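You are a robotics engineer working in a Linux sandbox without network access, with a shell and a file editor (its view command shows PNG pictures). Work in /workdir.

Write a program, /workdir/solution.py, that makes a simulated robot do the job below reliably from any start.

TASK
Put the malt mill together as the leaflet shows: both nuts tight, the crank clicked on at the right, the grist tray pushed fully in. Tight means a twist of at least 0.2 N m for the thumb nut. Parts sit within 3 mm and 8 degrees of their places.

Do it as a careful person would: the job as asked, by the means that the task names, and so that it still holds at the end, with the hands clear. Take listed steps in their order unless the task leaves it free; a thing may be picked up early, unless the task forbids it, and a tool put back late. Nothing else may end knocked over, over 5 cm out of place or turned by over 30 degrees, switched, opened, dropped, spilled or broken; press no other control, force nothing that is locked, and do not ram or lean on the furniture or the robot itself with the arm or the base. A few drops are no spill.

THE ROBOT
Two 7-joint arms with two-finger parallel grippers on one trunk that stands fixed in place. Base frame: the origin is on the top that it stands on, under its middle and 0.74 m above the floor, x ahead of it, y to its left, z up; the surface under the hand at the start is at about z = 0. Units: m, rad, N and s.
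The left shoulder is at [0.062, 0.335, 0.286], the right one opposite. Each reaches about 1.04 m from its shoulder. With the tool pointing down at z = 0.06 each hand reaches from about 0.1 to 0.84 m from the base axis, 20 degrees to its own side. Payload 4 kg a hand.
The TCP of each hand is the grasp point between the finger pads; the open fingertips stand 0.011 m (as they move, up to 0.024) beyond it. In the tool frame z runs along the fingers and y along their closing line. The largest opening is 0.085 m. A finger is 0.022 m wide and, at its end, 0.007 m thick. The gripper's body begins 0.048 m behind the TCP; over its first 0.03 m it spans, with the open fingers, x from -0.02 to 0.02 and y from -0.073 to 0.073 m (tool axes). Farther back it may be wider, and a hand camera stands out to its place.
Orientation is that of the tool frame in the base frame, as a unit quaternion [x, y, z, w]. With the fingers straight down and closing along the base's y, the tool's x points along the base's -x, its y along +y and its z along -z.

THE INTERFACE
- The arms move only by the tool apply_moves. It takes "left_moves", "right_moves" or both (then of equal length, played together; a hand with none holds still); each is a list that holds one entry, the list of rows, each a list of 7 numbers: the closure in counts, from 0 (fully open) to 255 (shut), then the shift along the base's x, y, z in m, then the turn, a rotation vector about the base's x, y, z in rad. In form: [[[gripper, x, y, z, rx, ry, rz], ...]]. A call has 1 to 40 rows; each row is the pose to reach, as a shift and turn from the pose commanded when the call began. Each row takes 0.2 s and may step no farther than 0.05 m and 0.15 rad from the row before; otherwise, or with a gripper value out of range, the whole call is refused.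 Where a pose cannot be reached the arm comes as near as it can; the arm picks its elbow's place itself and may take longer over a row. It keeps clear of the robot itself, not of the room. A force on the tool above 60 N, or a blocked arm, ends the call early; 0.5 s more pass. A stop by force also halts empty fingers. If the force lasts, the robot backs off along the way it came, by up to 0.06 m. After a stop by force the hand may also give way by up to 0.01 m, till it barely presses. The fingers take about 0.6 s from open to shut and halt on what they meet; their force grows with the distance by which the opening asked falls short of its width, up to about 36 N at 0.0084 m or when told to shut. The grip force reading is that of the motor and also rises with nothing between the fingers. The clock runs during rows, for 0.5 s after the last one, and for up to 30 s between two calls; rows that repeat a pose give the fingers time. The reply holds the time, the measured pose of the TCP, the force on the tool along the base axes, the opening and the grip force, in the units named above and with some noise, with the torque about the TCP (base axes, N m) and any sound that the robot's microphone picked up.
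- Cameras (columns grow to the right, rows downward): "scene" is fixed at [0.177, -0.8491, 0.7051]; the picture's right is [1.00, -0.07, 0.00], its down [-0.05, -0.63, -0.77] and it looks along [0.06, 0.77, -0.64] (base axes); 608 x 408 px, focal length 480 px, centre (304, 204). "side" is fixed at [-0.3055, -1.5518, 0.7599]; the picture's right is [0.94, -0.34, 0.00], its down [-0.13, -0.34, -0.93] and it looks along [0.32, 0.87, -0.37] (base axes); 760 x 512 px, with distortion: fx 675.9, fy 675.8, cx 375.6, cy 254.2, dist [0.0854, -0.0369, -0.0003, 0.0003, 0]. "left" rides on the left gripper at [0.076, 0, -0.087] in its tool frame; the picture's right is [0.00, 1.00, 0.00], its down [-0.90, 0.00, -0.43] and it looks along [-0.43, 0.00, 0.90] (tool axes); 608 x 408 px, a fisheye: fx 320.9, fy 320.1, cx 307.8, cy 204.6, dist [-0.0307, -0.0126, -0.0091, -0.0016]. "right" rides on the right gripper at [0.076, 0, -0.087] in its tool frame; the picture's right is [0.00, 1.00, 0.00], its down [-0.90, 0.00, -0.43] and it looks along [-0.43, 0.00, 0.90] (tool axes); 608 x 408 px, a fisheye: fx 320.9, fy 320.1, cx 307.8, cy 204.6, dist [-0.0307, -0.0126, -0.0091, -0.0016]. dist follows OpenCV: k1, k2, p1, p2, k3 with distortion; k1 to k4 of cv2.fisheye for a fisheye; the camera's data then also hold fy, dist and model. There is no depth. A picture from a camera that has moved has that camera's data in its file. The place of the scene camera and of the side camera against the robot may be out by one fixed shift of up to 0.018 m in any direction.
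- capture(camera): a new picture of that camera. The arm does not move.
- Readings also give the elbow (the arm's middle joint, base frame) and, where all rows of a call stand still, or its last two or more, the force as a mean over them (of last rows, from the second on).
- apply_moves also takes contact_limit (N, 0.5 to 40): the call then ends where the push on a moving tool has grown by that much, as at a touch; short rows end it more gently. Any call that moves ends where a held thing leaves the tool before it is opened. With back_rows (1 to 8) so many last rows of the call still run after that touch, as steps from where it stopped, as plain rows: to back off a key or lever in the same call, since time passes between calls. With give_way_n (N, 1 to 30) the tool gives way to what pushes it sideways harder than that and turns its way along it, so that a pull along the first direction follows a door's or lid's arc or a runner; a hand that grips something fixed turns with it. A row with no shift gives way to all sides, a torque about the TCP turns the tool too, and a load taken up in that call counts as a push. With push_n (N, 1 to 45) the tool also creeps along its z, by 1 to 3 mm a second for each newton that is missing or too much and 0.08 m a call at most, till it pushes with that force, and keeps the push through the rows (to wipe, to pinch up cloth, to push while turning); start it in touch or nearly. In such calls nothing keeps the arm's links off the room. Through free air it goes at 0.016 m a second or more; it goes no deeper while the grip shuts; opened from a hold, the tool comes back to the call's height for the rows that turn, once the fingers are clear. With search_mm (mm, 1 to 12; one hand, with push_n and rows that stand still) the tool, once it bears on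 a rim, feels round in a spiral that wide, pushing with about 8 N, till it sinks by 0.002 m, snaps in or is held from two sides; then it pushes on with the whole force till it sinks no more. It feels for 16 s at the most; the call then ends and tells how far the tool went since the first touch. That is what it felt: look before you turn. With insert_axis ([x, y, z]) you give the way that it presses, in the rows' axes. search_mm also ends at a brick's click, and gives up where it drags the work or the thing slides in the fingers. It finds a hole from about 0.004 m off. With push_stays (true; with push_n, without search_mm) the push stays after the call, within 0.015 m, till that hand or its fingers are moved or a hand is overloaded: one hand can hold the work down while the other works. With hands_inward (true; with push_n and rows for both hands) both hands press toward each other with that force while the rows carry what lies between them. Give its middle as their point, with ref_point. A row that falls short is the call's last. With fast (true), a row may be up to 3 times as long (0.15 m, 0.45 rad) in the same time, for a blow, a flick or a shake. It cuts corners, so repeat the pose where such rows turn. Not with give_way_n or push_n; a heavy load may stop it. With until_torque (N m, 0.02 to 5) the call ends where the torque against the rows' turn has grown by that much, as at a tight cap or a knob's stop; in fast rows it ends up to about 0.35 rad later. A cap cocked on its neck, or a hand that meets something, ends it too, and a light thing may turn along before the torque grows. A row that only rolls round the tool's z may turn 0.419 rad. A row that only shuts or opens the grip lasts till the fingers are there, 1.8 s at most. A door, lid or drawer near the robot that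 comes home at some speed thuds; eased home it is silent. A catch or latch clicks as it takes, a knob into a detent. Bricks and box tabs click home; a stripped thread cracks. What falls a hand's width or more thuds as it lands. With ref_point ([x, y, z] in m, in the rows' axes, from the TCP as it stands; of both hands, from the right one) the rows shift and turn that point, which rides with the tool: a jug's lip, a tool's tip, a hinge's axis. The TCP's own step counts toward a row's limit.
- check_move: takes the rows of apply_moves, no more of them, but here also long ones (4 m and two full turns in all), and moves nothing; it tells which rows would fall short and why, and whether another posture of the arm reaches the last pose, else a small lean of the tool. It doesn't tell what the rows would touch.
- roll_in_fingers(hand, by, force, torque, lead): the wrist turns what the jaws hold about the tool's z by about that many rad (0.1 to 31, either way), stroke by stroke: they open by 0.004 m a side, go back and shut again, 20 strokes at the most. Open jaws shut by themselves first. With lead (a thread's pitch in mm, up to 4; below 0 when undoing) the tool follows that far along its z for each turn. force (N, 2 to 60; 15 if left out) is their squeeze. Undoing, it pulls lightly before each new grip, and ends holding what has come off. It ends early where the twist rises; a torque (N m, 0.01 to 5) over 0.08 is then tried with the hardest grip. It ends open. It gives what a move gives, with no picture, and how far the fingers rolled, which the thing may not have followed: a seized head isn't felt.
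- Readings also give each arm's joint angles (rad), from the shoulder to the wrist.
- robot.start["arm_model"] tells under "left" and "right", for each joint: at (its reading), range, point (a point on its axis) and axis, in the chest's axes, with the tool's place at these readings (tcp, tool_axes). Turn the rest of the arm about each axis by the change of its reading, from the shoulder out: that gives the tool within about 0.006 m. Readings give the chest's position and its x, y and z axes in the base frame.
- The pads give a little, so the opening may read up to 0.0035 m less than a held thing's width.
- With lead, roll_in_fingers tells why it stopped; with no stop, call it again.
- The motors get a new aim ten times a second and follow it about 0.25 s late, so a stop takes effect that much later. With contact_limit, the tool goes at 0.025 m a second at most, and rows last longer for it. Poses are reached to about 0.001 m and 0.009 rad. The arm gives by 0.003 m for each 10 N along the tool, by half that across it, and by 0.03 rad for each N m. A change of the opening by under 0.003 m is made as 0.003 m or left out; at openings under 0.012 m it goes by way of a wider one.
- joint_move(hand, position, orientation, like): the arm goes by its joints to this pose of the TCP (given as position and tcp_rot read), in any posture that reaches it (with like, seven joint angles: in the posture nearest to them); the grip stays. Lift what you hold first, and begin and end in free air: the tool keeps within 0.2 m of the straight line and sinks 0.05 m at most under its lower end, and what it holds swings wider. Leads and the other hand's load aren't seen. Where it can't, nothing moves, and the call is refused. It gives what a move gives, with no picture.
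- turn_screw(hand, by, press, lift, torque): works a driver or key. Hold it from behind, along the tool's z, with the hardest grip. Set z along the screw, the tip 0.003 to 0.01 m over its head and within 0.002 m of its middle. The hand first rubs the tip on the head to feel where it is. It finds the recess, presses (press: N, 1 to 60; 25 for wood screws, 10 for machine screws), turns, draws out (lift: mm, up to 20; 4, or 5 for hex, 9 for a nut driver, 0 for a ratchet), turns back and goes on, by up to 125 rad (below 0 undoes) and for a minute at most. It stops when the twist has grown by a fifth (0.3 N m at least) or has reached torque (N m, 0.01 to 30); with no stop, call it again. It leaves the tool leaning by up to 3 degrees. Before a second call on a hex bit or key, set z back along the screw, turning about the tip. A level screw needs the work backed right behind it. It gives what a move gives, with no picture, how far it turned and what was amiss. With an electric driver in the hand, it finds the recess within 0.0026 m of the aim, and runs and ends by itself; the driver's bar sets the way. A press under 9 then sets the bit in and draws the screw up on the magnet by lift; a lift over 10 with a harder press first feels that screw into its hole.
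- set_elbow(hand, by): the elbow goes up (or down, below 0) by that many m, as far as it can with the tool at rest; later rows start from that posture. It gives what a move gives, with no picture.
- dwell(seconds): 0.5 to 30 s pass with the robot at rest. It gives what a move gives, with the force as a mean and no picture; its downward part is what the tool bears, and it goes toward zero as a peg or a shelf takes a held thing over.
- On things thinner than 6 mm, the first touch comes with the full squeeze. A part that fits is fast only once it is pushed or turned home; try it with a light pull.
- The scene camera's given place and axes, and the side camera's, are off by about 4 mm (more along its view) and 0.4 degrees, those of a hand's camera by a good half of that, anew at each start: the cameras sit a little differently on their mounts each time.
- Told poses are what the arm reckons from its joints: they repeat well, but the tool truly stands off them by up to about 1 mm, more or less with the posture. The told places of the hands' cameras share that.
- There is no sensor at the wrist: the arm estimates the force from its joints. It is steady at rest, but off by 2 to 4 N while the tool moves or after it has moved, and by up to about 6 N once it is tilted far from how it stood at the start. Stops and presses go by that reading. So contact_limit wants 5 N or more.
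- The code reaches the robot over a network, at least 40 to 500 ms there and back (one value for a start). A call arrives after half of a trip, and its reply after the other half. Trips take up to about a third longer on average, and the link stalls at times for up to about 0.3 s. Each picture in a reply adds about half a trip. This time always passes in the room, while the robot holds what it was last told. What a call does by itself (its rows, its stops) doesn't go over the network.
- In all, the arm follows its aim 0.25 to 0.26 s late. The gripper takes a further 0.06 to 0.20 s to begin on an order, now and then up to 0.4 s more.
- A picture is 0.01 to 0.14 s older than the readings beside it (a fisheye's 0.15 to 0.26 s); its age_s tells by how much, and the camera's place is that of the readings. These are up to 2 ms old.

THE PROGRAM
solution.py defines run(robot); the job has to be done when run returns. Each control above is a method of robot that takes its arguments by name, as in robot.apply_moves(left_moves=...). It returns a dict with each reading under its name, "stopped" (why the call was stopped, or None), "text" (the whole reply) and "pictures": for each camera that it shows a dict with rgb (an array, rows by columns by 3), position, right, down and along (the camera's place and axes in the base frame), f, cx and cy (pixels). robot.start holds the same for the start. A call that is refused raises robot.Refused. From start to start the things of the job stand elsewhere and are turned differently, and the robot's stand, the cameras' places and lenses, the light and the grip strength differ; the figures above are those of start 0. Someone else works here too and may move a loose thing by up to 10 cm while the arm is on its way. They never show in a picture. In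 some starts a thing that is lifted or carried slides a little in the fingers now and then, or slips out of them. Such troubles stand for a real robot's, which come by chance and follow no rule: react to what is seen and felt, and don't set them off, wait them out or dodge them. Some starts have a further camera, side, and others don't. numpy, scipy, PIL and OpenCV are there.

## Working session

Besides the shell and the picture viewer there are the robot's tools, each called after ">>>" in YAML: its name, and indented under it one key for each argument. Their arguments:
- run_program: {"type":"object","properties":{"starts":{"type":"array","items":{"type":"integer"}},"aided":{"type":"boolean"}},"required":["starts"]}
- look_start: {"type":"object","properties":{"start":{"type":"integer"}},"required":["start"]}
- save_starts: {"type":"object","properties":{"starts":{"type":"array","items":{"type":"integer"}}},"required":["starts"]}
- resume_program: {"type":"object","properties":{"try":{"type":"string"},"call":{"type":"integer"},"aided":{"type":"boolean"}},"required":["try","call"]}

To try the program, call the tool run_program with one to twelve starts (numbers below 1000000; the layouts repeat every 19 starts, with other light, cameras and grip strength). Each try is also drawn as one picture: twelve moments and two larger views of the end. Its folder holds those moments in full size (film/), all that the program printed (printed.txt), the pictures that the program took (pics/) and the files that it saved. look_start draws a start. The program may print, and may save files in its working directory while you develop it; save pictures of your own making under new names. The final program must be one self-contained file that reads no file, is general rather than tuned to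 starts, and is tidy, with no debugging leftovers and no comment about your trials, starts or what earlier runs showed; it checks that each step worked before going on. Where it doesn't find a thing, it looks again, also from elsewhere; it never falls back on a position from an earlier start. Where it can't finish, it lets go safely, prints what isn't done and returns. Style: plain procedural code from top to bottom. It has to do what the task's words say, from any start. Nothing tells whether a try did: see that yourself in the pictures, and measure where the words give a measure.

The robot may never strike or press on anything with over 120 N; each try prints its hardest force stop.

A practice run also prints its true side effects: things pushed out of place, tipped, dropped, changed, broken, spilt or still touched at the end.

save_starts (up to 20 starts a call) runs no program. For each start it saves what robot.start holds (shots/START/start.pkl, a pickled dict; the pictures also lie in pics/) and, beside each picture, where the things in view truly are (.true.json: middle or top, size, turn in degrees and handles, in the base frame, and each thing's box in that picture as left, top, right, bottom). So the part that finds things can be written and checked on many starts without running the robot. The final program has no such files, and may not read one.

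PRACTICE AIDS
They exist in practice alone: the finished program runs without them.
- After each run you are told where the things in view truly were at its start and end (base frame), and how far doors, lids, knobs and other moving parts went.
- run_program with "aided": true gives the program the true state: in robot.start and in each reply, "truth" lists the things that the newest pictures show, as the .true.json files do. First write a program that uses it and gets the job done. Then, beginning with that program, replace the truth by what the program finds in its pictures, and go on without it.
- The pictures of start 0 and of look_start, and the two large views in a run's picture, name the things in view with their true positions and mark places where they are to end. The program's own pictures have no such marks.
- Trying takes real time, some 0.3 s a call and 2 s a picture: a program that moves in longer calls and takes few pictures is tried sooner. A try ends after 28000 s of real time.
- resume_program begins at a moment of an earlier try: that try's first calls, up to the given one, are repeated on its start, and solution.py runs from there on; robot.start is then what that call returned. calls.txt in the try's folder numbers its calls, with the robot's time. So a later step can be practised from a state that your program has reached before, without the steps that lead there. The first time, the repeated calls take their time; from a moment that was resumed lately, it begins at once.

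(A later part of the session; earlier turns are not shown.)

>>> run_program:
  starts: [162,163,164,165,166,167,168,169,170,171,172,173]
  aided: false

```text
start 162: the program ran to its end; ended at 878 s after 403 calls; force stops 0; side effects: none; picture: runs/033_start162/film.png
truly, at the start (base frame, m): fluted roller middle [0.396, -0.341, 0.023], turned 180.0 degrees; crush plate middle [0.215, -0.21, 0.032], turned -90.0 degrees; bearing cap middle [0.234, 0.322, 0.006], turned -8.0 degrees; bearing cap middle [0.284, -0.031, 0.006], turned 163.0 degrees; hopper middle [0.362, 0.167, 0.042], turned -106.0 degrees; finger guard middle [0.187, 0.09, 0.014], turned -93.0 degrees; grist tray middle [0.525, -0.379, 0.02], turned 172.0 degrees; thumb nut middle [0.403, 0.023, 0.007], turned 149.0 degrees; thumb nut middle [0.207, -0.079, 0.007], turned -155.0 degrees; crank middle [0.286, -0.314, 0.011], turned -39.0 degrees; leaflet middle [0.563, -0.045, 0.133], turned -95.0 degrees
truly, at the end (base frame, m): fluted roller middle [0.347, -0.09, 0.092], turned 180.0 degrees; crush plate middle [0.368, -0.081, 0.096], turned -90.0 degrees; bearing cap middle [0.347, -0.12, 0.104], turned 90.0 degrees; bearing cap middle [0.347, -0.04, 0.104], turned 90.0 degrees; hopper middle [0.368, -0.08, 0.152], turned 90.0 degrees; finger guard middle [0.368, -0.079, 0.188], turned -90.0 degrees; grist tray middle [0.335, -0.08, 0.024], turned -90.0 degrees; thumb nut middle [0.326, -0.12, 0.117], turned -106.0 degrees; thumb nut middle [0.326, -0.04, 0.117], turned 161.0 degrees; crank middle [0.348, -0.167, 0.062], turned 0.0 degrees; stop end middle [0.22, -0.595, 0.019], turned -90.0 degrees; stop end middle [0.22, -0.645, 0.019], turned -90.0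 degrees; stop end middle [0.22, -0.545, 0.019], turned -90.0 degrees; drilled pipe middle [0.342, -0.594, 0.017], turned -90.0 degrees; drilled pipe middle [0.342, -0.644, 0.017], turned -90.0 degrees; drilled pipe middle [0.342, -0.544, 0.017], turned -90.0 degrees
The mill is put together.

start 163: the program ran to its end; ended at 1134 s after 508 calls; force stops 0; side effects: none; picture: runs/033_start163/film.png
truly, at the start (base frame, m): fluted roller middle [0.446, -0.291, 0.023], turned 180.0 degrees; crush plate middle [0.265, -0.16, 0.032], turned -90.0 degrees; bearing cap middle [0.266, -0.073, 0.006], turned 22.0 degrees; bearing cap middle [0.269, 0.329, 0.006], turned 95.0 degrees; hopper middle [0.544, 0.323, 0.042], turned -121.0 degrees; finger guard middle [0.298, 0.159, 0.014], turned -79.0 degrees; grist tray middle [0.328, -0.327, 0.02], turned 90.0 degrees; thumb nut middle [0.145, 0.135, 0.007], turned -45.0 degrees; thumb nut middle [0.144, -0.012, 0.007], turned 174.0 degrees; crank middle [0.355, -0.144, 0.011], turned 20.0 degrees; leaflet middle [0.613, -0.055, 0.133], turned -91.0 degrees
truly, at the end (base frame, m): fluted roller middle [0.397, -0.04, 0.092], turned -180.0 degrees; crush plate middle [0.418, -0.03, 0.096], turned -90.0 degrees; bearing cap middle [0.397, 0.009, 0.104], turned 90.0 degrees; bearing cap middle [0.397, -0.07, 0.104], turned 90.0 degrees; hopper middle [0.419, -0.029, 0.152], turned 90.0 degrees; finger guard middle [0.418, -0.029, 0.188], turned -90.0 degrees; grist tray middle [0.328, -0.327, 0.02], turned 90.0 degrees; thumb nut middle [0.376, -0.07, 0.117], turned 127.0 degrees; thumb nut middle [0.376, 0.01, 0.117], turned 131.0 degrees; crank middle [0.428, -0.117, 0.092],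 turned 0.0 degrees; stop end middle [0.27, -0.595, 0.019], turned -90.0 degrees; stop end middle [0.27, -0.545, 0.019], turned -90.0 degrees; stop end middle [0.27, -0.495, 0.019], turned -90.0 degrees; drilled pipe middle [0.392, -0.594, 0.017], turned -90.0 degrees; drilled pipe middle [0.392, -0.544, 0.017], turned -90.0 degrees; drilled pipe middle [0.392, -0.494, 0.017], turned -90.0 degrees
cap 2: it slipped out of the fingers
hopper: it slipped out of the fingers
crank: it does not hang on the shaft
crank: it does not hang on the shaft
crank: it does not hang on the shaft
crank: it does not hang on the shaft
crank: it does not hang on the shaft
crank: it does not hang on the shaft
crank: it does not hang on the shaft
crank: it does not hang on the shaft
crank: it does not hang on the shaft
crank: it does not hang on the shaft
crank: it does not hang on the shaft
crank: it does not hang on the shaft
crank: it does not hang on the shaft
crank: it does not hang on the shaft
Not done (the crank could not be put on): crank, tray

start 164: the program ran to its end; ended at 912 s after 422 calls; force stops 0; side effects: none; picture: runs/033_start164/film.png
truly, at the start (base frame, m): fluted roller middle [0.396, -0.241, 0.023], turned 180.0 degrees; crush plate middle [0.215, -0.11, 0.032], turned -90.0 degrees; bearing cap middle [0.084, 0.175, 0.006], turned -137.0 degrees; bearing cap middle [0.241, 0.038, 0.006], turned -96.0 degrees; hopper middle [0.443, 0.32, 0.042], turned 137.0 degrees; finger guard middle [0.284, 0.382, 0.014], turned -176.0 degrees; grist tray middle [0.301, -0.335, 0.02], turned 85.0 degrees; thumb nut middle [0.263, 0.225, 0.007], turned 105.0 degrees; thumb nut middle [0.394, 0.167, 0.007], turned -13.0 degrees; crank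 middle [0.224, -0.226, 0.011], turned -16.0 degrees; leaflet middle [0.557, -0.045, 0.133], turned -89.0 degrees; drilled pipe middle [0.342, -0.444, 0.017], turned -90.0 degrees
truly, at the end (base frame, m): fluted roller middle [0.347, 0.01, 0.092], turned -180.0 degrees; crush plate middle [0.368, 0.02, 0.096], turned -90.0 degrees; bearing cap middle [0.347, -0.02, 0.104], turned -90.0 degrees; bearing cap middle [0.347, 0.059, 0.104], turned -90.0 degrees; hopper middle [0.368, 0.02, 0.152], turned 90.0 degrees; finger guard middle [0.368, 0.02, 0.188], turned 90.0 degrees; grist tray middle [0.335, 0.021, 0.024], turned -91.0 degrees; thumb nut middle [0.326, 0.06, 0.117], turned 61.0 degrees; thumb nut middle [0.326, -0.02, 0.117], turned 91.0 degrees; crank middle [0.346, -0.067, 0.062], turned 180.0 degrees; stop end middle [0.22, -0.545, 0.019], turned -90.0 degrees; drilled pipe middle [0.342, -0.544, 0.017], turned -90.0 degrees; stop end middle [0.22, -0.495, 0.019], turned -90.0 degrees; drilled pipe middle [0.342, -0.494, 0.017], turned -90.0 degrees; stop end middle [0.22, -0.445, 0.019], turned -90.0 degrees; drilled pipe middle [0.342, -0.444, 0.017], turned -90.0 degrees
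tray: the fingers did not close on it as they should
The mill is put together.

start 165: the program ran to its end; ended at 998 s after 418 calls; force stops 0; side effects: none; picture: runs/033_start165/film.png
truly, at the start (base frame, m): fluted roller middle [0.446, -0.291, 0.023], turned 180.0 degrees; crush plate middle [0.265, -0.16, 0.032], turned -90.0 degrees; bearing cap middle [0.293, 0.077, 0.006], turned 155.0 degrees; bearing cap middle [0.143, -0.015, 0.006], turned -150.0 degrees; hopper middle [0.433, 0.32, 0.042], turned 111.0 degrees; finger guard middle [0.165, 0.217, 0.014], turned 165.0 degrees; grist tray middle [0.321, -0.404, 0.02], turned -175.0 degrees; thumb nut middle [0.325, 0.167, 0.007], turned -10.0 degrees; thumb nut middle [0.43, 0.099, 0.007], turned 105.0 degrees; crank middle [0.233, -0.273, 0.011], turned 32.0 degrees; leaflet middle [0.622, 0.036, 0.133], turned -88.0 degrees; drilled pipe middle [0.392, -0.494, 0.017], turned -90.0 degrees
truly, at the end (base frame, m): fluted roller middle [0.397, -0.04, 0.092], turned -180.0 degrees; crush plate middle [0.418, -0.03, 0.096], turned -90.0 degrees; bearing cap middle [0.397, 0.01, 0.104], turned -90.0 degrees; bearing cap middle [0.397, -0.07, 0.104], turned 90.0 degrees; hopper middle [0.418, -0.03, 0.152], turned -91.0 degrees; finger guard middle [0.418, -0.03, 0.188], turned 89.0 degrees; grist tray middle [0.385, -0.031, 0.024], turned -89.0 degrees; thumb nut middle [0.376, 0.01, 0.117], turned -56.0 degrees; thumb nut middle [0.376, -0.07, 0.117], turned 61.0 degrees; crank middle [0.397, -0.117, 0.062], turned 179.0 degrees; stop end middle [0.27, -0.595, 0.019], turned -90.0 degrees; stop end middle [0.27, -0.545, 0.019], turned -90.0 degrees; stop end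 middle [0.27, -0.495, 0.019], turned -90.0 degrees; drilled pipe middle [0.392, -0.594, 0.017], turned -90.0 degrees; drilled pipe middle [0.392, -0.544, 0.017], turned -90.0 degrees; drilled pipe middle [0.392, -0.494, 0.017], turned -90.0 degrees
The mill is put together.

start 166: the program ran to its end; ended at 808 s after 377 calls; force stops 0; side effects: none; picture: runs/033_start166/film.png
truly, at the start (base frame, m): fluted roller middle [0.446, -0.191, 0.023], turned 180.0 degrees; crush plate middle [0.265, -0.06, 0.032], turned -90.0 degrees; bearing cap middle [0.275, 0.093, 0.006], turned 23.0 degrees; bearing cap middle [0.443, -0.067, 0.006], turned -149.0 degrees; hopper middle [0.544, 0.43, 0.042], turned 8.0 degrees; finger guard middle [0.118, 0.158, 0.014], turned -162.0 degrees; grist tray middle [0.247, -0.301, 0.02], turned 147.0 degrees; thumb nut middle [0.321, 0.282, 0.007], turned 83.0 degrees; thumb nut middle [0.347, 0.209, 0.007], turned -58.0 degrees; crank middle [0.324, -0.162, 0.011], turned 17.0 degrees; leaflet middle [0.626, 0.052, 0.133], turned -92.0 degrees; drilled pipe middle [0.392, -0.394, 0.017], turned -90.0 degrees; stop end middle [0.27, -0.395, 0.019], turned -90.0 degrees; drilled pipe middle [0.392, -0.444, 0.017], turned -90.0 degrees
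truly, at the end (base frame, m): fluted roller middle [0.397, 0.06, 0.092], turned 180.0 degrees; crush plate middle [0.418, 0.069, 0.096], turned 90.0 degrees; bearing cap middle [0.397, 0.029, 0.104], turned 90.0 degrees; bearing cap middle [0.397, 0.11, 0.104], turned 90.0 degrees; hopper middle [0.419, 0.07, 0.152], turned -90.0 degrees; finger guard middle [0.418, 0.071, 0.188], turned 90.0 degrees; grist tray middle [0.386, 0.068, 0.024], turned -90.0 degrees; thumb nut middle [0.376, 0.11, 0.117], turned 38.0 degrees; thumb nut middle [0.376, 0.03, 0.117], turned -102.0 degrees; crank middle [0.397, -0.017, 0.062], turned 179.0 degrees; stop end middle [0.27, -0.495, 0.019], turned -90.0 degrees; stop end middle [0.27, -0.445, 0.019], turned -90.0 degrees; drilled pipe middle [0.392, -0.494, 0.017], turned -90.0 degrees; four-way tee middle [0.431, -0.67, 0.022], turned -90.0 degrees; stop end middle [0.27, -0.395, 0.019], turned -90.0 degrees; drilled pipe middle [0.392, -0.444, 0.017], turned -90.0 degrees
The mill is put together.

start 167: the program ran to its end; ended at 849 s after 388 calls; force stops 0; side effects: none; picture: runs/033_start167/film.png
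truly, at the start (base frame, m): fluted roller middle [0.446, -0.191, 0.023], turned 180.0 degrees; crush plate middle [0.265, -0.06, 0.032], turned -90.0 degrees; bearing cap middle [0.288, 0.092, 0.006], turned 1.0 degrees; bearing cap middle [0.346, 0.184, 0.006], turned 110.0 degrees; hopper middle [0.489, 0.426, 0.042], turned 31.0 degrees; finger guard middle [0.313, 0.342, 0.014], turned 20.0 degrees; grist tray middle [0.267, -0.223, 0.02], turned -132.0 degrees; thumb nut middle [0.173, 0.253, 0.007], turned 86.0 degrees; thumb nut middle [0.123, 0.141, 0.007], turned 27.0 degrees; crank middle [0.36, -0.111, 0.011], turned 4.0 degrees; leaflet middle [0.587, 0.105, 0.133], turned -94.0 degrees; drilled pipe middle [0.392, -0.394, 0.017], turned -90.0 degrees; stop end middle [0.27, -0.395, 0.019], turned -90.0 degrees
truly, at the end (base frame, m): fluted roller middle [0.397, 0.06, 0.092], turned 180.0 degrees; crush plate middle [0.418, 0.07, 0.096], turned 90.0 degrees; bearing cap middle [0.397, 0.11, 0.104], turned -90.0 degrees; bearing cap middle [0.397, 0.029, 0.104], turned -90.0 degrees; hopper middle [0.419, 0.07, 0.152], turned 90.0 degrees; finger guard middle [0.418, 0.069, 0.188], turned -90.0 degrees; grist tray middle [0.385, 0.069, 0.024], turned -90.0 degrees; thumb nut middle [0.376, 0.03, 0.117], turned 41.0 degrees; thumb nut middle [0.376, 0.11, 0.117], turned -113.0 degrees; crank middle [0.397, -0.017, 0.062], turned 180.0 degrees; stop end middle [0.27, -0.495, 0.019], turned -90.0 degrees; stop end middle [0.27, -0.445, 0.019], turned -90.0 degrees; drilled pipe middle [0.392, -0.494, 0.017], turned -90.0 degrees; four-way tee middle [0.431, -0.67, 0.022], turned -90.0 degrees; stop end middle [0.27, -0.395, 0.019], turned -90.0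 degrees; drilled pipe middle [0.392, -0.444, 0.017], turned -90.0 degrees
The mill is put together.

start 168: the program ran to its end; ended at 812 s after 390 calls; force stops 0; side effects: none; picture: runs/033_start168/film.png
truly, at the start (base frame, m): fluted roller middle [0.446, -0.291, 0.023], turned 180.0 degrees; crush plate middle [0.265, -0.16, 0.032], turned -90.0 degrees; bearing cap middle [0.484, 0.178, 0.006], turned 84.0 degrees; bearing cap middle [0.231, -0.085, 0.006], turned 4.0 degrees; hopper middle [0.339, 0.288, 0.042], turned -4.0 degrees; finger guard middle [0.203, 0.104, 0.014], turned -7.0 degrees; grist tray middle [0.203, -0.382, 0.02], turned -85.0 degrees; thumb nut middle [0.277, 0.022, 0.007], turned -57.0 degrees; thumb nut middle [0.302, -0.037, 0.007], turned 0.0 degrees; crank middle [0.297, -0.273, 0.011], turned 5.0 degrees; leaflet middle [0.591, -0.118, 0.133], turned -87.0 degrees; drilled pipe middle [0.392, -0.494, 0.017], turned -90.0 degrees; drilled pipe middle [0.392, -0.544, 0.017], turned -90.0 degrees; stop end middle [0.27, -0.495, 0.019], turned -90.0 degrees
truly, at the end (base frame, m): fluted roller middle [0.397, -0.04, 0.092], turned 180.0 degrees; crush plate middle [0.418, -0.031, 0.096], turned -90.0 degrees; bearing cap middle [0.397, -0.07, 0.104], turned 90.0 degrees; bearing cap middle [0.397, 0.01, 0.104], turned 91.0 degrees; hopper middle [0.418, -0.03, 0.152], turned -90.0 degrees; finger guard middle [0.419, -0.03, 0.188], turned 90.0 degrees; grist tray middle [0.385, -0.029, 0.024], turned -90.0 degrees; thumb nut middle [0.376, -0.07, 0.117], turned 51.0 degrees; thumb nut middle [0.376, 0.01, 0.117], turned 105.0 degrees; crank middle [0.396, -0.117, 0.062], turned 180.0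 degrees; stop end middle [0.27, -0.595, 0.019], turned -90.0 degrees; stop end middle [0.27, -0.545, 0.019], turned -90.0 degrees; stop end middle [0.27, -0.495, 0.019], turned -90.0 degrees; drilled pipe middle [0.392, -0.594, 0.017], turned -90.0 degrees; drilled pipe middle [0.392, -0.544, 0.017], turned -90.0 degrees; drilled pipe middle [0.392, -0.494, 0.017], turned -90.0 degrees
The mill is put together.

start 169: the program ran to its end; ended at 941 s after 437 calls; force stops 0; side effects: none; picture: runs/033_start169/film.png
truly, at the start (base frame, m): fluted roller middle [0.446, -0.291, 0.023], turned 180.0 degrees; crush plate middle [0.265, -0.16, 0.032], turned -90.0 degrees; bearing cap middle [0.258, 0.04, 0.006], turned -18.0 degrees; bearing cap middle [0.412, -0.168, 0.006], turned -8.0 degrees; hopper middle [0.515, 0.263, 0.042], turned 129.0 degrees; finger guard middle [0.178, 0.164, 0.014], turned 160.0 degrees; grist tray middle [0.273, -0.396, 0.02], turned 127.0 degrees; thumb nut middle [0.224, -0.025, 0.007], turned -38.0 degrees; thumb nut middle [0.357, 0.074, 0.007], turned 9.0 degrees; crank middle [0.182, -0.23, 0.011], turned 34.0 degrees; leaflet middle [0.612, -0.043, 0.133], turned -90.0 degrees; drilled pipe middle [0.392, -0.494, 0.017], turned -90.0 degrees; stop end middle [0.27, -0.495, 0.019], turned -90.0 degrees; drilled pipe middle [0.392, -0.544, 0.017], turned -90.0 degrees; stop end middle [0.27, -0.545, 0.019], turned -90.0 degrees
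truly, at the end (base frame, m): fluted roller middle [0.397, -0.04, 0.092], turned 0.0 degrees; crush plate middle [0.418, -0.03, 0.096], turned -90.0 degrees; bearing cap middle [0.397, 0.009, 0.104], turned 91.0 degrees; bearing cap middle [0.397, -0.07, 0.104], turned 90.0 degrees; hopper middle [0.419, -0.03, 0.152], turned -90.0 degrees; finger guard middle [0.418, -0.029, 0.188], turned -90.0 degrees; grist tray middle [0.273, -0.396, 0.02], turned 127.0 degrees; thumb nut middle [0.376, -0.07, 0.117], turned 130.0 degrees; thumb nut middle [0.376, 0.01, 0.117], turned 176.0 degrees; crank middle [0.428, -0.117, 0.093], turned 0.0 degrees; stop end middle [0.27, -0.595, 0.019], turned -90.0 degrees; stop end middle [0.27, -0.545, 0.019], turned -90.0 degrees; stop end middle [0.27, -0.495, 0.019], turned -90.0 degrees; drilled pipe middle [0.392, -0.594, 0.017], turned -90.0 degrees; drilled pipe middle [0.392, -0.544, 0.017], turned -90.0 degrees; drilled pipe middle [0.392, -0.494, 0.017], turned -90.0 degrees
crank: it does not hang on the shaft
crank: it does not hang on the shaft
crank: it does not hang on the shaft
crank: it does not hang on the shaft
crank: it does not hang on the shaft
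crank: it does not hang on the shaft
crank: it does not hang on the shaft
crank: it does not hang on the shaft
crank: it does not hang on the shaft
crank: it does not hang on the shaft
crank: it does not hang on the shaft
crank: it does not hang on the shaft
crank: it does not hang on the shaft
crank: it does not hang on the shaft
Not done (the crank could not be put on): crank, tray

start 170: the program ran to its end; ended at 933 s after 379 calls; force stops 0; side effects: none; picture: runs/033_start170/film.png
truly, at the start (base frame, m): fluted roller middle [0.396, -0.341, 0.023], turned 180.0 degrees; crush plate middle [0.215, -0.21, 0.032], turned -90.0 degrees; bearing cap middle [0.17, -0.116, 0.006], turned -74.0 degrees; bearing cap middle [0.353, -0.21, 0.006], turned -14.0 degrees; hopper middle [0.474, 0.253, 0.042], turned 120.0 degrees; finger guard middle [0.296, 0.112, 0.014], turned 102.0 degrees; grist tray middle [0.339, -0.451, 0.02], turned -88.0 degrees; thumb nut middle [0.229, -0.035, 0.007], turned -178.0 degrees; thumb nut middle [0.201, 0.061, 0.007], turned -169.0 degrees; crank middle [0.25, -0.32, 0.011], turned 9.0 degrees; leaflet middle [0.571, -0.103, 0.133], turned -91.0 degrees; drilled pipe middle [0.342, -0.544, 0.017], turned -90.0 degrees
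truly, at the end (base frame, m): fluted roller middle [0.347, -0.091, 0.092], turned 180.0 degrees; crush plate middle [0.368, -0.08, 0.096], turned -90.0 degrees; bearing cap middle [0.347, -0.04, 0.104], turned -90.0 degrees; bearing cap middle [0.347, -0.12, 0.104], turned -90.0 degrees; hopper middle [0.368, -0.081, 0.152], turned -90.0 degrees; finger guard middle [0.368, -0.081, 0.188], turned 90.0 degrees; grist tray middle [0.335, -0.08, 0.024], turned -90.0 degrees; thumb nut middle [0.326, -0.04, 0.117], turned 140.0 degrees; thumb nut middle [0.326, -0.12, 0.117], turned 149.0 degrees; crank middle [0.346, -0.167, 0.062], turned 180.0 degrees; stop end middle [0.22, -0.595, 0.019], turned -90.0 degrees; stop end middle [0.22, -0.645, 0.019], turned -90.0 degrees; stop end middle [0.22, -0.545, 0.019], turned -90.0 degrees; drilled pipe middle [0.342, -0.594, 0.017], turned -90.0 degrees; drilled pipe middle [0.342, -0.644, 0.017], turned -90.0 degrees; drilled pipe middle [0.342, -0.544, 0.017], turned -90.0 degrees
The mill is put together.

start 171: the program ran to its end; ended at 863 s after 410 calls; force stops 0; side effects: none; picture: runs/033_start171/film.png
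truly, at the start (base frame, m): fluted roller middle [0.446, -0.291, 0.023], turned 180.0 degrees; crush plate middle [0.265, -0.16, 0.032], turned -90.0 degrees; bearing cap middle [0.197, -0.031, 0.006], turned -168.0 degrees; bearing cap middle [0.251, 0.018, 0.006], turned 22.0 degrees; hopper middle [0.47, 0.31, 0.042], turned 47.0 degrees; finger guard middle [0.159, 0.21, 0.014], turned -167.0 degrees; grist tray middle [0.298, -0.414, 0.02], turned -94.0 degrees; thumb nut middle [0.271, 0.09, 0.007], turned 48.0 degrees; thumb nut middle [0.381, 0.106, 0.007], turned 142.0 degrees; crank middle [0.431, -0.155, 0.011], turned 18.0 degrees; leaflet middle [0.593, 0.008, 0.133], turned -89.0 degrees; drilled pipe middle [0.392, -0.494, 0.017], turned -90.0 degrees; drilled pipe middle [0.392, -0.544, 0.017], turned -90.0 degrees; stop end middle [0.27, -0.495, 0.019], turned -90.0 degrees
truly, at the end (base frame, m): fluted roller middle [0.397, -0.04, 0.092], turned 180.0 degrees; crush plate middle [0.418, -0.031, 0.096], turned -90.0 degrees; bearing cap middle [0.397, 0.01, 0.104], turned -90.0 degrees; bearing cap middle [0.397, -0.071, 0.104], turned 90.0 degrees; hopper middle [0.418, -0.03, 0.152], turned 90.0 degrees; finger guard middle [0.417, -0.03, 0.188], turned 90.0 degrees; grist tray middle [0.385, -0.031, 0.024], turned -90.0 degrees; thumb nut middle [0.376, -0.07, 0.117], turned 153.0 degrees; thumb nut middle [0.376, 0.01, 0.117], turned -115.0 degrees; crank middle [0.396, -0.117, 0.062], turned 180.0 degrees; stop end middle [0.27, -0.595, 0.019], turned -90.0 degrees; stop end middle [0.27, -0.545, 0.019], turned -90.0 degrees; stop end middle [0.27, -0.495, 0.019], turned -90.0 degrees; drilled pipe middle [0.392, -0.594, 0.017],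 turned -90.0 degrees; drilled pipe middle [0.392, -0.544, 0.017], turned -90.0 degrees; drilled pipe middle [0.392, -0.494, 0.017], turned -90.0 degrees
The mill is put together.

start 172: the program ran to its end; ended at 840 s after 369 calls; force stops 0; side effects: none; picture: runs/033_start172/film.png
truly, at the start (base frame, m): fluted roller middle [0.446, -0.191, 0.023], turned 180.0 degrees; crush plate middle [0.265, -0.06, 0.032], turned -90.0 degrees; bearing cap middle [0.196, -0.03, 0.006], turned 91.0 degrees; bearing cap middle [0.374, 0.226, 0.006], turned -82.0 degrees; hopper middle [0.357, 0.406, 0.042], turned -50.0 degrees; finger guard middle [0.083, 0.179, 0.014], turned 36.0 degrees; grist tray middle [0.375, -0.203, 0.02], turned 5.0 degrees; thumb nut middle [0.311, 0.236, 0.007], turned 88.0 degrees; thumb nut middle [0.266, 0.05, 0.007], turned 137.0 degrees; crank middle [0.243, -0.161, 0.011], turned 9.0 degrees; leaflet middle [0.602, 0.117, 0.133], turned -96.0 degrees; drilled pipe middle [0.392, -0.394, 0.017], turned -90.0 degrees; stop end middle [0.27, -0.395, 0.019], turned -90.0 degrees; drilled pipe middle [0.392, -0.444, 0.017], turned -90.0 degrees; stop end middle [0.27, -0.445, 0.019], turned -90.0 degrees; drilled pipe middle [0.392, -0.494, 0.017], turned -90.0 degrees
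truly, at the end (base frame, m): fluted roller middle [0.397, 0.06, 0.092], turned 180.0 degrees; crush plate middle [0.418, 0.069, 0.096], turned 90.0 degrees; bearing cap middle [0.398, 0.029, 0.104], turned 90.0 degrees; bearing cap middle [0.397, 0.109, 0.104], turned 90.0 degrees; hopper middle [0.418, 0.07, 0.152], turned 90.0 degrees; finger guard middle [0.419, 0.071, 0.188], turned -90.0 degrees; grist tray middle [0.385, 0.071, 0.024], turned -90.0 degrees; thumb nut middle [0.376, 0.11, 0.117], turned 45.0 degrees; thumb nut middle [0.376, 0.03, 0.117], turned 66.0 degrees; crank middle [0.396, -0.017, 0.062], turned 180.0 degrees; stop end middle [0.27, -0.495, 0.019], turned -90.0 degrees; stop end middle [0.27, -0.445, 0.019], turned -90.0 degrees; drilled pipe middle [0.392, -0.494, 0.017], turned -90.0 degrees; four-way tee middle [0.431, -0.67, 0.022], turned -90.0 degrees; stop end middle [0.27, -0.395, 0.019], turned -90.0 degrees; drilled pipe middle [0.392, -0.444, 0.017], turned -90.0 degrees
The mill is put together.

start 173: the program ran to its end; ended at 814 s after 379 calls; force stops 0; side effects: none; picture: runs/033_start173/film.png
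truly, at the start (base frame, m): fluted roller middle [0.446, -0.241, 0.023], turned 180.0 degrees; crush plate middle [0.265, -0.11, 0.032], turned -90.0 degrees; bearing cap middle [0.201, 0.318, 0.006], turned -90.0 degrees; bearing cap middle [0.246, -0.013, 0.006], turned 35.0 degrees; hopper middle [0.558, 0.267, 0.042], turned -107.0 degrees; finger guard middle [0.401, 0.287, 0.014], turned -4.0 degrees; grist tray middle [0.275, -0.331, 0.02], turned -65.0 degrees; thumb nut middle [0.31, 0.153, 0.007], turned 130.0 degrees; thumb nut middle [0.455, 0.136, 0.007], turned -57.0 degrees; crank middle [0.36, -0.165, 0.011], turned -15.0 degrees; leaflet middle [0.626, -0.048, 0.133], turned -93.0 degrees; drilled pipe middle [0.392, -0.444, 0.017], turned -90.0 degrees
truly, at the end (base frame, m): fluted roller middle [0.397, 0.01, 0.092], turned -180.0 degrees; crush plate middle [0.418, 0.02, 0.096], turned -90.0 degrees; bearing cap middle [0.397, -0.02, 0.104], turned 90.0 degrees; bearing cap middle [0.397, 0.06, 0.104], turned -90.0 degrees; hopper middle [0.418, 0.02, 0.152], turned 90.0 degrees; finger guard middle [0.419, 0.02, 0.188], turned -90.0 degrees; grist tray middle [0.385, 0.019, 0.024], turned -90.0 degrees; thumb nut middle [0.376, 0.06, 0.117], turned 87.0 degrees; thumb nut middle [0.376, -0.02, 0.117], turned 117.0 degrees; crank middle [0.396, -0.067, 0.062], turned 179.0 degrees; stop end middle [0.27, -0.545, 0.019], turned -90.0 degrees; stop end middle [0.27, -0.495, 0.019], turned -90.0 degrees; drilled pipe middle [0.392, -0.544, 0.017], turned -90.0 degrees; stop end middle [0.27, -0.445, 0.019], turned -90.0 degrees; drilled pipe middle [0.392, -0.494, 0.017], turned -90.0 degrees; drilled pipe middle [0.392, -0.444, 0.017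], turned -90.0 degrees
The mill is put together.
```

```bash
cd /workdir; for k in 163 169; do ls runs/033_start$k/pics | tail -32 | head -8; done; grep -n "snap" runs/033_start1*/calls.txt | cut -c1-250; tail -75 runs/033_start169/calls.txt | cut -c1-200 | head -40
```

```text
464_right.json
464_right.png
471_right.json
471_right.png
480_right.json
480_right.png
482_right.json
482_right.png
385_right.json
385_right.png
395_right.json
395_right.png
397_right.json
397_right.png
403_right.json
403_right.png
363 784.9 s apply_moves
364 784.9 s capture
365 790.2 s apply_moves
366 791.2 s apply_moves
367 792.0 s joint_move
368 793.0 s apply_moves
369 798.2 s apply_moves
370 798.3 s capture
371 803.7 s apply_moves
372 804.6 s apply_moves
373 805.4 s joint_move
374 806.4 s apply_moves
375 811.7 s apply_moves
376 811.7 s capture
377 817.1 s apply_moves
378 818.1 s apply_moves
379 818.9 s joint_move
380 819.8 s apply_moves
381 825.1 s apply_moves
382 825.2 s capture
383 830.6 s apply_moves
384 831.6 s apply_moves
385 832.4 s joint_move
386 833.3 s apply_moves
387 838.7 s apply_moves
388 838.7 s capture
389 844.2 s apply_moves
390 845.1 s apply_moves
391 845.9 s joint_move
392 846.9 s apply_moves
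393 852.2 s apply_moves
394 852.3 s capture
395 857.7 s apply_moves
396 858.6 s apply_moves
397 859.4 s joint_move
398 860.4 s apply_moves
399 865.7 s apply_moves
400 865.7 s capture
401 867.1 s apply_moves
402 868.0 s apply_moves
```

View /workdir/runs/033_start169/film.png

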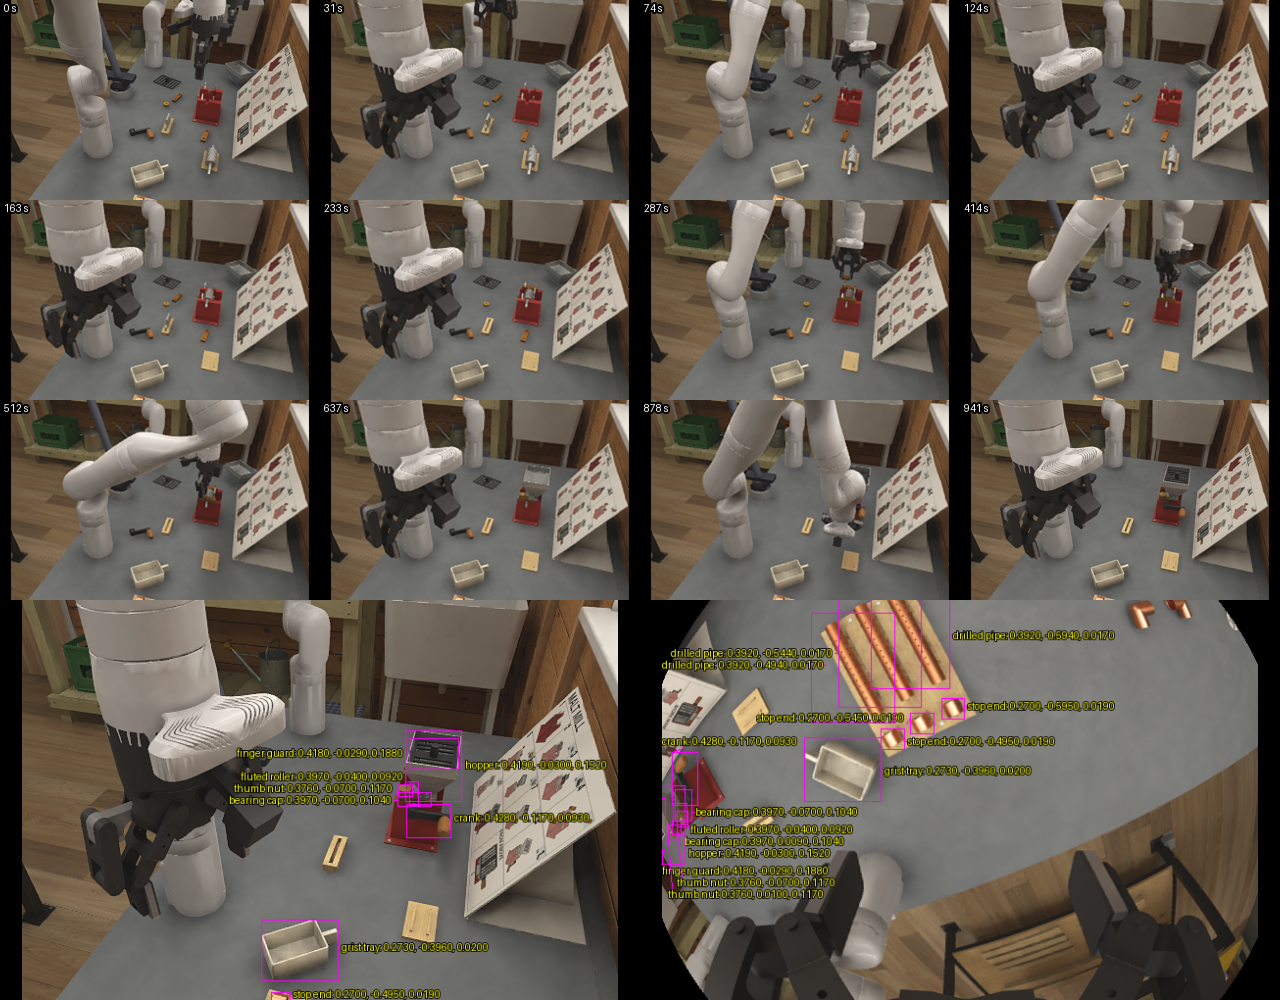

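```bash
cd /workdir; ls runs/033_start169/pics/*right.png | tail -18 | xargs -n1 basename | tr '\n' ' '; echo; ls runs/033_start163/pics/*right.png | tail -18 | xargs -n1 basename | tr '\n' ' '; python3 - <<'E'
import cv2,glob,numpy as np
rows=[]
for k in (169,163):
    fs=sorted(glob.glob(f'/workdir/runs/033_start{k}/pics/*right.png'))
    rows.append(np.hstack([cv2.imread(f)[::-1,::-1] for f in (fs[-15],fs[-1])]))
cv2.imwrite('/workdir/pics/v.png',np.clip(np.vstack(rows)*1.5,0,255).astype(np.uint8))
E
sed -n 335,362p runs/033_start169/calls.txt | tr '\n' ';'
```

```text
345_right.png 354_right.png 385_right.png 395_right.png 397_right.png 403_right.png 409_right.png 416_right.png 422_right.png 428_right.png 435_right.png 441_right.png 447_right.png 457_right.png 463_right.png 469_right.png 475_right.png 482_right.png 
451_right.png 459_right.png 464_right.png 471_right.png 480_right.png 482_right.png 488_right.png 495_right.png 501_right.png 507_right.png 513_right.png 520_right.png 526_right.png 532_right.png 538_right.png 545_right.png 551_right.png 557_right.png 335 731.6 s apply_moves;336 733.6 s apply_moves;337 734.6 s apply_moves;338 735.3 s joint_move;339 736.3 s apply_moves;340 741.6 s apply_moves;341 741.6 s capture;342 742.9 s apply_moves;343 743.9 s apply_moves;344 747.3 s apply_moves;345 748.2 s apply_moves;346 750.4 s apply_moves;347 751.6 s apply_moves;348 753.4 s apply_moves;349 754.5 s apply_moves;350 754.6 s capture;351 757.4 s apply_moves;352 757.4 s capture;353 762.7 s apply_moves;354 763.7 s apply_moves;355 764.9 s joint_move;356 765.8 s apply_moves;357 771.1 s apply_moves;358 771.2 s capture;359 776.5 s apply_moves;360 777.5 s apply_moves;361 778.6 s joint_move;362 779.6 s apply_moves;
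```

View /workdir/pics/v.png

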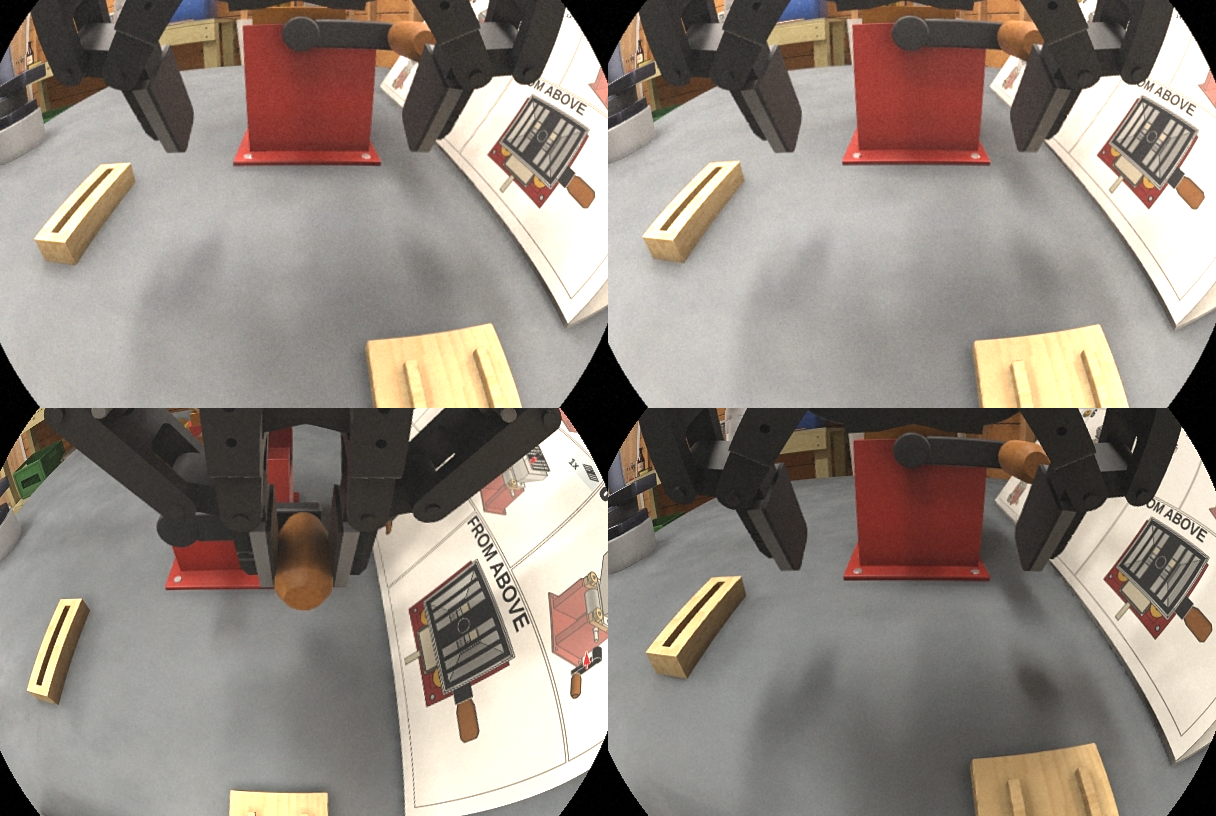

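```bash
cd /workdir; ls runs/033_start169/pics | head -40 | tr '\n' ' '; echo; cat runs/033_start169/pics/397_right.json; echo; cat dev/load.py; cat dev/s1.py; sed -n 300,336p runs/033_start169/calls.txt | tr '\n' ';'
```

```text
000_left.json 000_left.png 000_right.json 000_right.png 000_scene.json 000_scene.png 000_side.json 000_side.png 015_left.json 015_left.png 018_left.json 018_left.png 022_left.json 022_left.png 033_right.json 033_right.png 037_right.json 037_right.png 040_right.json 040_right.png 044_right.json 044_right.png 048_right.json 048_right.png 051_right.json 051_right.png 062_left.json 062_left.png 066_left.json 066_left.png 069_left.json 069_left.png 079_right.json 079_right.png 087_right.json 087_right.png 096_right.json 096_right.png 107_left.json 107_left.png 
{"position": [0.3976, -0.2996, 0.1025], "right": [-1.0, -0.0007, 0.0017], "down": [0.001, 0.5475, 0.8368], "along": [-0.0016, 0.8368, -0.5475], "f": 320.9, "cx": 307.8, "cy": 204.6, "fy": 320.1, "dist": [-0.0307, -0.0126, -0.0091, -0.0016], "model": "fisheye", "age_s": 0.206}
import glob,pickle,time
for _f in sorted(glob.glob('/workdir/src/[a-z]_*.py')): exec(compile(open(_f).read(),_f,'exec'))
np.set_printoptions(precision=4, suppress=True, linewidth=200)
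def brief(h,tag=''):
    r=state['readings']; print(tag,h[0],'t',r['t'],'p',r[h+'_position'],'tw',round(twist_now(h),1),round(polar(h,tool(h))[3],1),'F',r[h+'_force'],'T',r[h+'_ft_torque'],'w',r[h+'_width'],'q',np.round(r[h+'_joint angles'],1),(r['stopped'] or '')[:90],r.pop('heard',''))
def where(name):
    r=state['robot'].capture(camera='scene'); print('   truth',name,[(t['centre'],t['yaw'],t['tilt'],t['foot_top_z']) for t in r.get('truth',[]) if name in t['name']])
SHOTS=[]
def shot(h,name=None):
    r=state['robot'].capture(camera=h); p=r['pictures'][h]
    SHOTS.append((name,h,p,{k:v for k,v in {**state['readings'],**r}.items() if k not in('pictures','text')}))
def dump(name='shots.pkl'): pickle.dump(SHOTS,open(name,'wb'))
def begin(robot):
    state.update(robot=robot,readings=dict(robot.start),closure={h:float(np.clip(255*(1-robot.start[h+'_width']/0.0853),0,255)) for h in SIDE},busy='right',mount={h:np.eye(4) for h in SIDE})
def from_truth(L):
    out={}; D=np.radians
    for t in L:
        x,y,z=t['centre']; a=D(t['yaw']); n=t['name'].split()[-1]
        if n=='roller': out[n]=flat(x,y+0.0115,0.0225); out['cradle']=flat(x,y+0.0115); out['frame']=flat(x-0.049,y+0.2605); out['wall']=out['frame']; out['trunk']=np.eye(4)
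        if n=='plate': out[n]=flat(x,y,0.004); out['rack']=flat(x,y)
        if n in('cap','nut'):
            k=n+' 1' if n+' 1' not in out else n+' 2'; out[k]=flat(x,y,0,a+PI/2)
        if n in('hopper','guard'): out[n]=flat(x,y,0,a+PI/2)
        if n=='crank': out[n]=flat(x,y,0.011,a)@flat(-0.030,0.0315)
        if n=='tray': out[n]=flat(x,y,0,a+PI/2)@flat(0.0115,0)
        if n=='leaflet' and y>-0.25: out[n]=flat(x,y,0,a+PI/2)@flat(-0.0965,0)
    return out
def true_layout(k):
    import sys; sys.path.insert(0,'/workdir/dev'); from lay import layout
    return from_truth(layout(k%19).values())

def pack(views): return [{k:v for k,v in w.items() if k!='image'} for w in views]
def unpack(views):
    for v in views: v['image']=cv2.GaussianBlur(v['rgb'].astype(np.float32),(0,0),0.6); v['fresh']=np.ones(v['rgb'].shape[:2],np.float32)
    return views
def draw(view,items,scale=2,gamma=1.0):
    im=cv2.resize(view['rgb'][:,:,::-1],None,fx=scale,fy=scale,interpolation=cv2.INTER_CUBIC)
    im=(255*(im/255.)**gamma).astype(np.uint8)
    for name,T in items:
        i=visible(view,name,T)
        for u,v in (project(view,apply(inv(camera(view))@T,shape(kind_of(name))['points'][i]))+0.5)*scale-0.5:
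            cv2.circle(im,(int(u*16),int(v*16)),14,(0,255,0),-1,cv2.LINE_AA,4)
    return im[::-1,::-1].copy()
def start_no():
    import os; return int(os.getcwd().split('start')[-1])

def pic_views(run,limit=None):
    import json,os
    out=[]
    for f in sorted(glob.glob(f'/workdir/runs/{run}/pics/*.json'),key=lambda f:int(os.path.basename(f).split('_')[0]))[:limit]:
        n,h=os.path.basename(f)[:-5].split('_')[:2]
        if h not in SIDE or int(n)==0 or 'true' in f: continue
        v=json.load(open(f)); v['rgb']=cv2.imread(f[:-5]+'.png')[:,:,::-1].copy()
        axes=Rotation.from_matrix(np.stack([v['right'],v['down'],v['along']],1)); told=pose(v['position'],axes.as_rotvec())
        cam=np.eye(4); cam[:3,:3]=Rotation.from_matrix(np.stack([[0,1,0],[-0.904,0,-0.4275],[-0.4275,0,0.904]],1)).as_matrix(); cam[:3,3]=(0.076,0,-0.087)
        v.update(hand=h,told=told,tool=told@inv(cam),width=85,id=int(n)); out.append(v)
    return unpack(out)
# survey regression on saved pictures
exec(open('/workdir/dev/load.py').read())
import sys
_search=search
for run in sys.argv[1:]:
    k=int(run.split('start')[1]); V=pic_views(run,60)
    things.clear(); things['trunk']=np.eye(4); state['mount']={h:np.eye(4) for h in SIDE}; t0=time.time()
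    hi=V[:6]
    if not find_frame(hi): print(run,'NO FRAME'); continue
    find_leaflet(hi)
    if len(V)>=12 and V[6]['hand']=='right' and V[9]['hand']=='left' and V[6]['tool'][2,3]<0.25:
        calibrate('right',hi[4:]+V[6:9]); calibrate('left',hi[1:3]+V[9:12])
    find_leaflet(hi); M={}
    def search(name,*a):
        r=_search(name,*a); M[name]=r; return r
    find_parts(hi); L=true_layout(k); out=[]
    for n in ("hopper","tray","guard","roller","crank","rack","cap 1","cap 2","nut 1","nut 2","plate","leaflet","frame"):
        if n not in things: out.append(f'{n}:MISSING({M[n][0][0]:.2f})'); continue
        e=min(np.abs(bounds(n,things[n])-bounds(n,T)).max() for m,T in L.items() if kind_of(m)==kind_of(n))/MM
        m=next((m for m,T in M.get(n,[]) if T is things[n]),0)
        f=max([m for m,T in M.get(n,[]) if all(np.abs(bounds(n,T).mean(0)-bounds(n,U).mean(0)).max()>0.03 for o,U in L.items() if kind_of(o)==kind_of(n))and plausible(n,hi,T)]+[0])
        out.append(f"{n[:2]}{100*m:.0f}/{100*f:.0f}"+(f'!ERR{e:.0f}' if e>5 else ''))
    print(run,f'{time.time()-t0:.0f}s',' '.join(out),flush=True)
300 659.2 s apply_moves;301 660.8 s apply_moves;302 666.0 s apply_moves;303 666.0 s capture;304 667.5 s apply_moves;305 668.5 s apply_moves;306 669.4 s apply_moves;307 672.0 s apply_moves;308 673.1 s apply_moves;309 675.1 s apply_moves;310 676.5 s apply_moves;311 676.5 s capture;312 683.5 s apply_moves;313 684.5 s apply_moves;314 687.3 s joint_move;315 688.3 s apply_moves;316 688.3 s check_move;317 688.9 s check_move;318 698.4 s apply_moves;319 700.8 s apply_moves;320 700.9 s capture;321 702.3 s apply_moves;322 703.8 s apply_moves;323 706.6 s apply_moves;324 707.7 s apply_moves;325 709.3 s apply_moves;326 712.7 s apply_moves;327 712.8 s capture;328 714.0 s apply_moves;329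 714.9 s apply_moves;330 715.9 s apply_moves;331 718.5 s apply_moves;332 720.1 s apply_moves;333 721.1 s apply_moves;334 722.9 s apply_moves;335 731.6 s apply_moves;336 733.6 s apply_moves;
```

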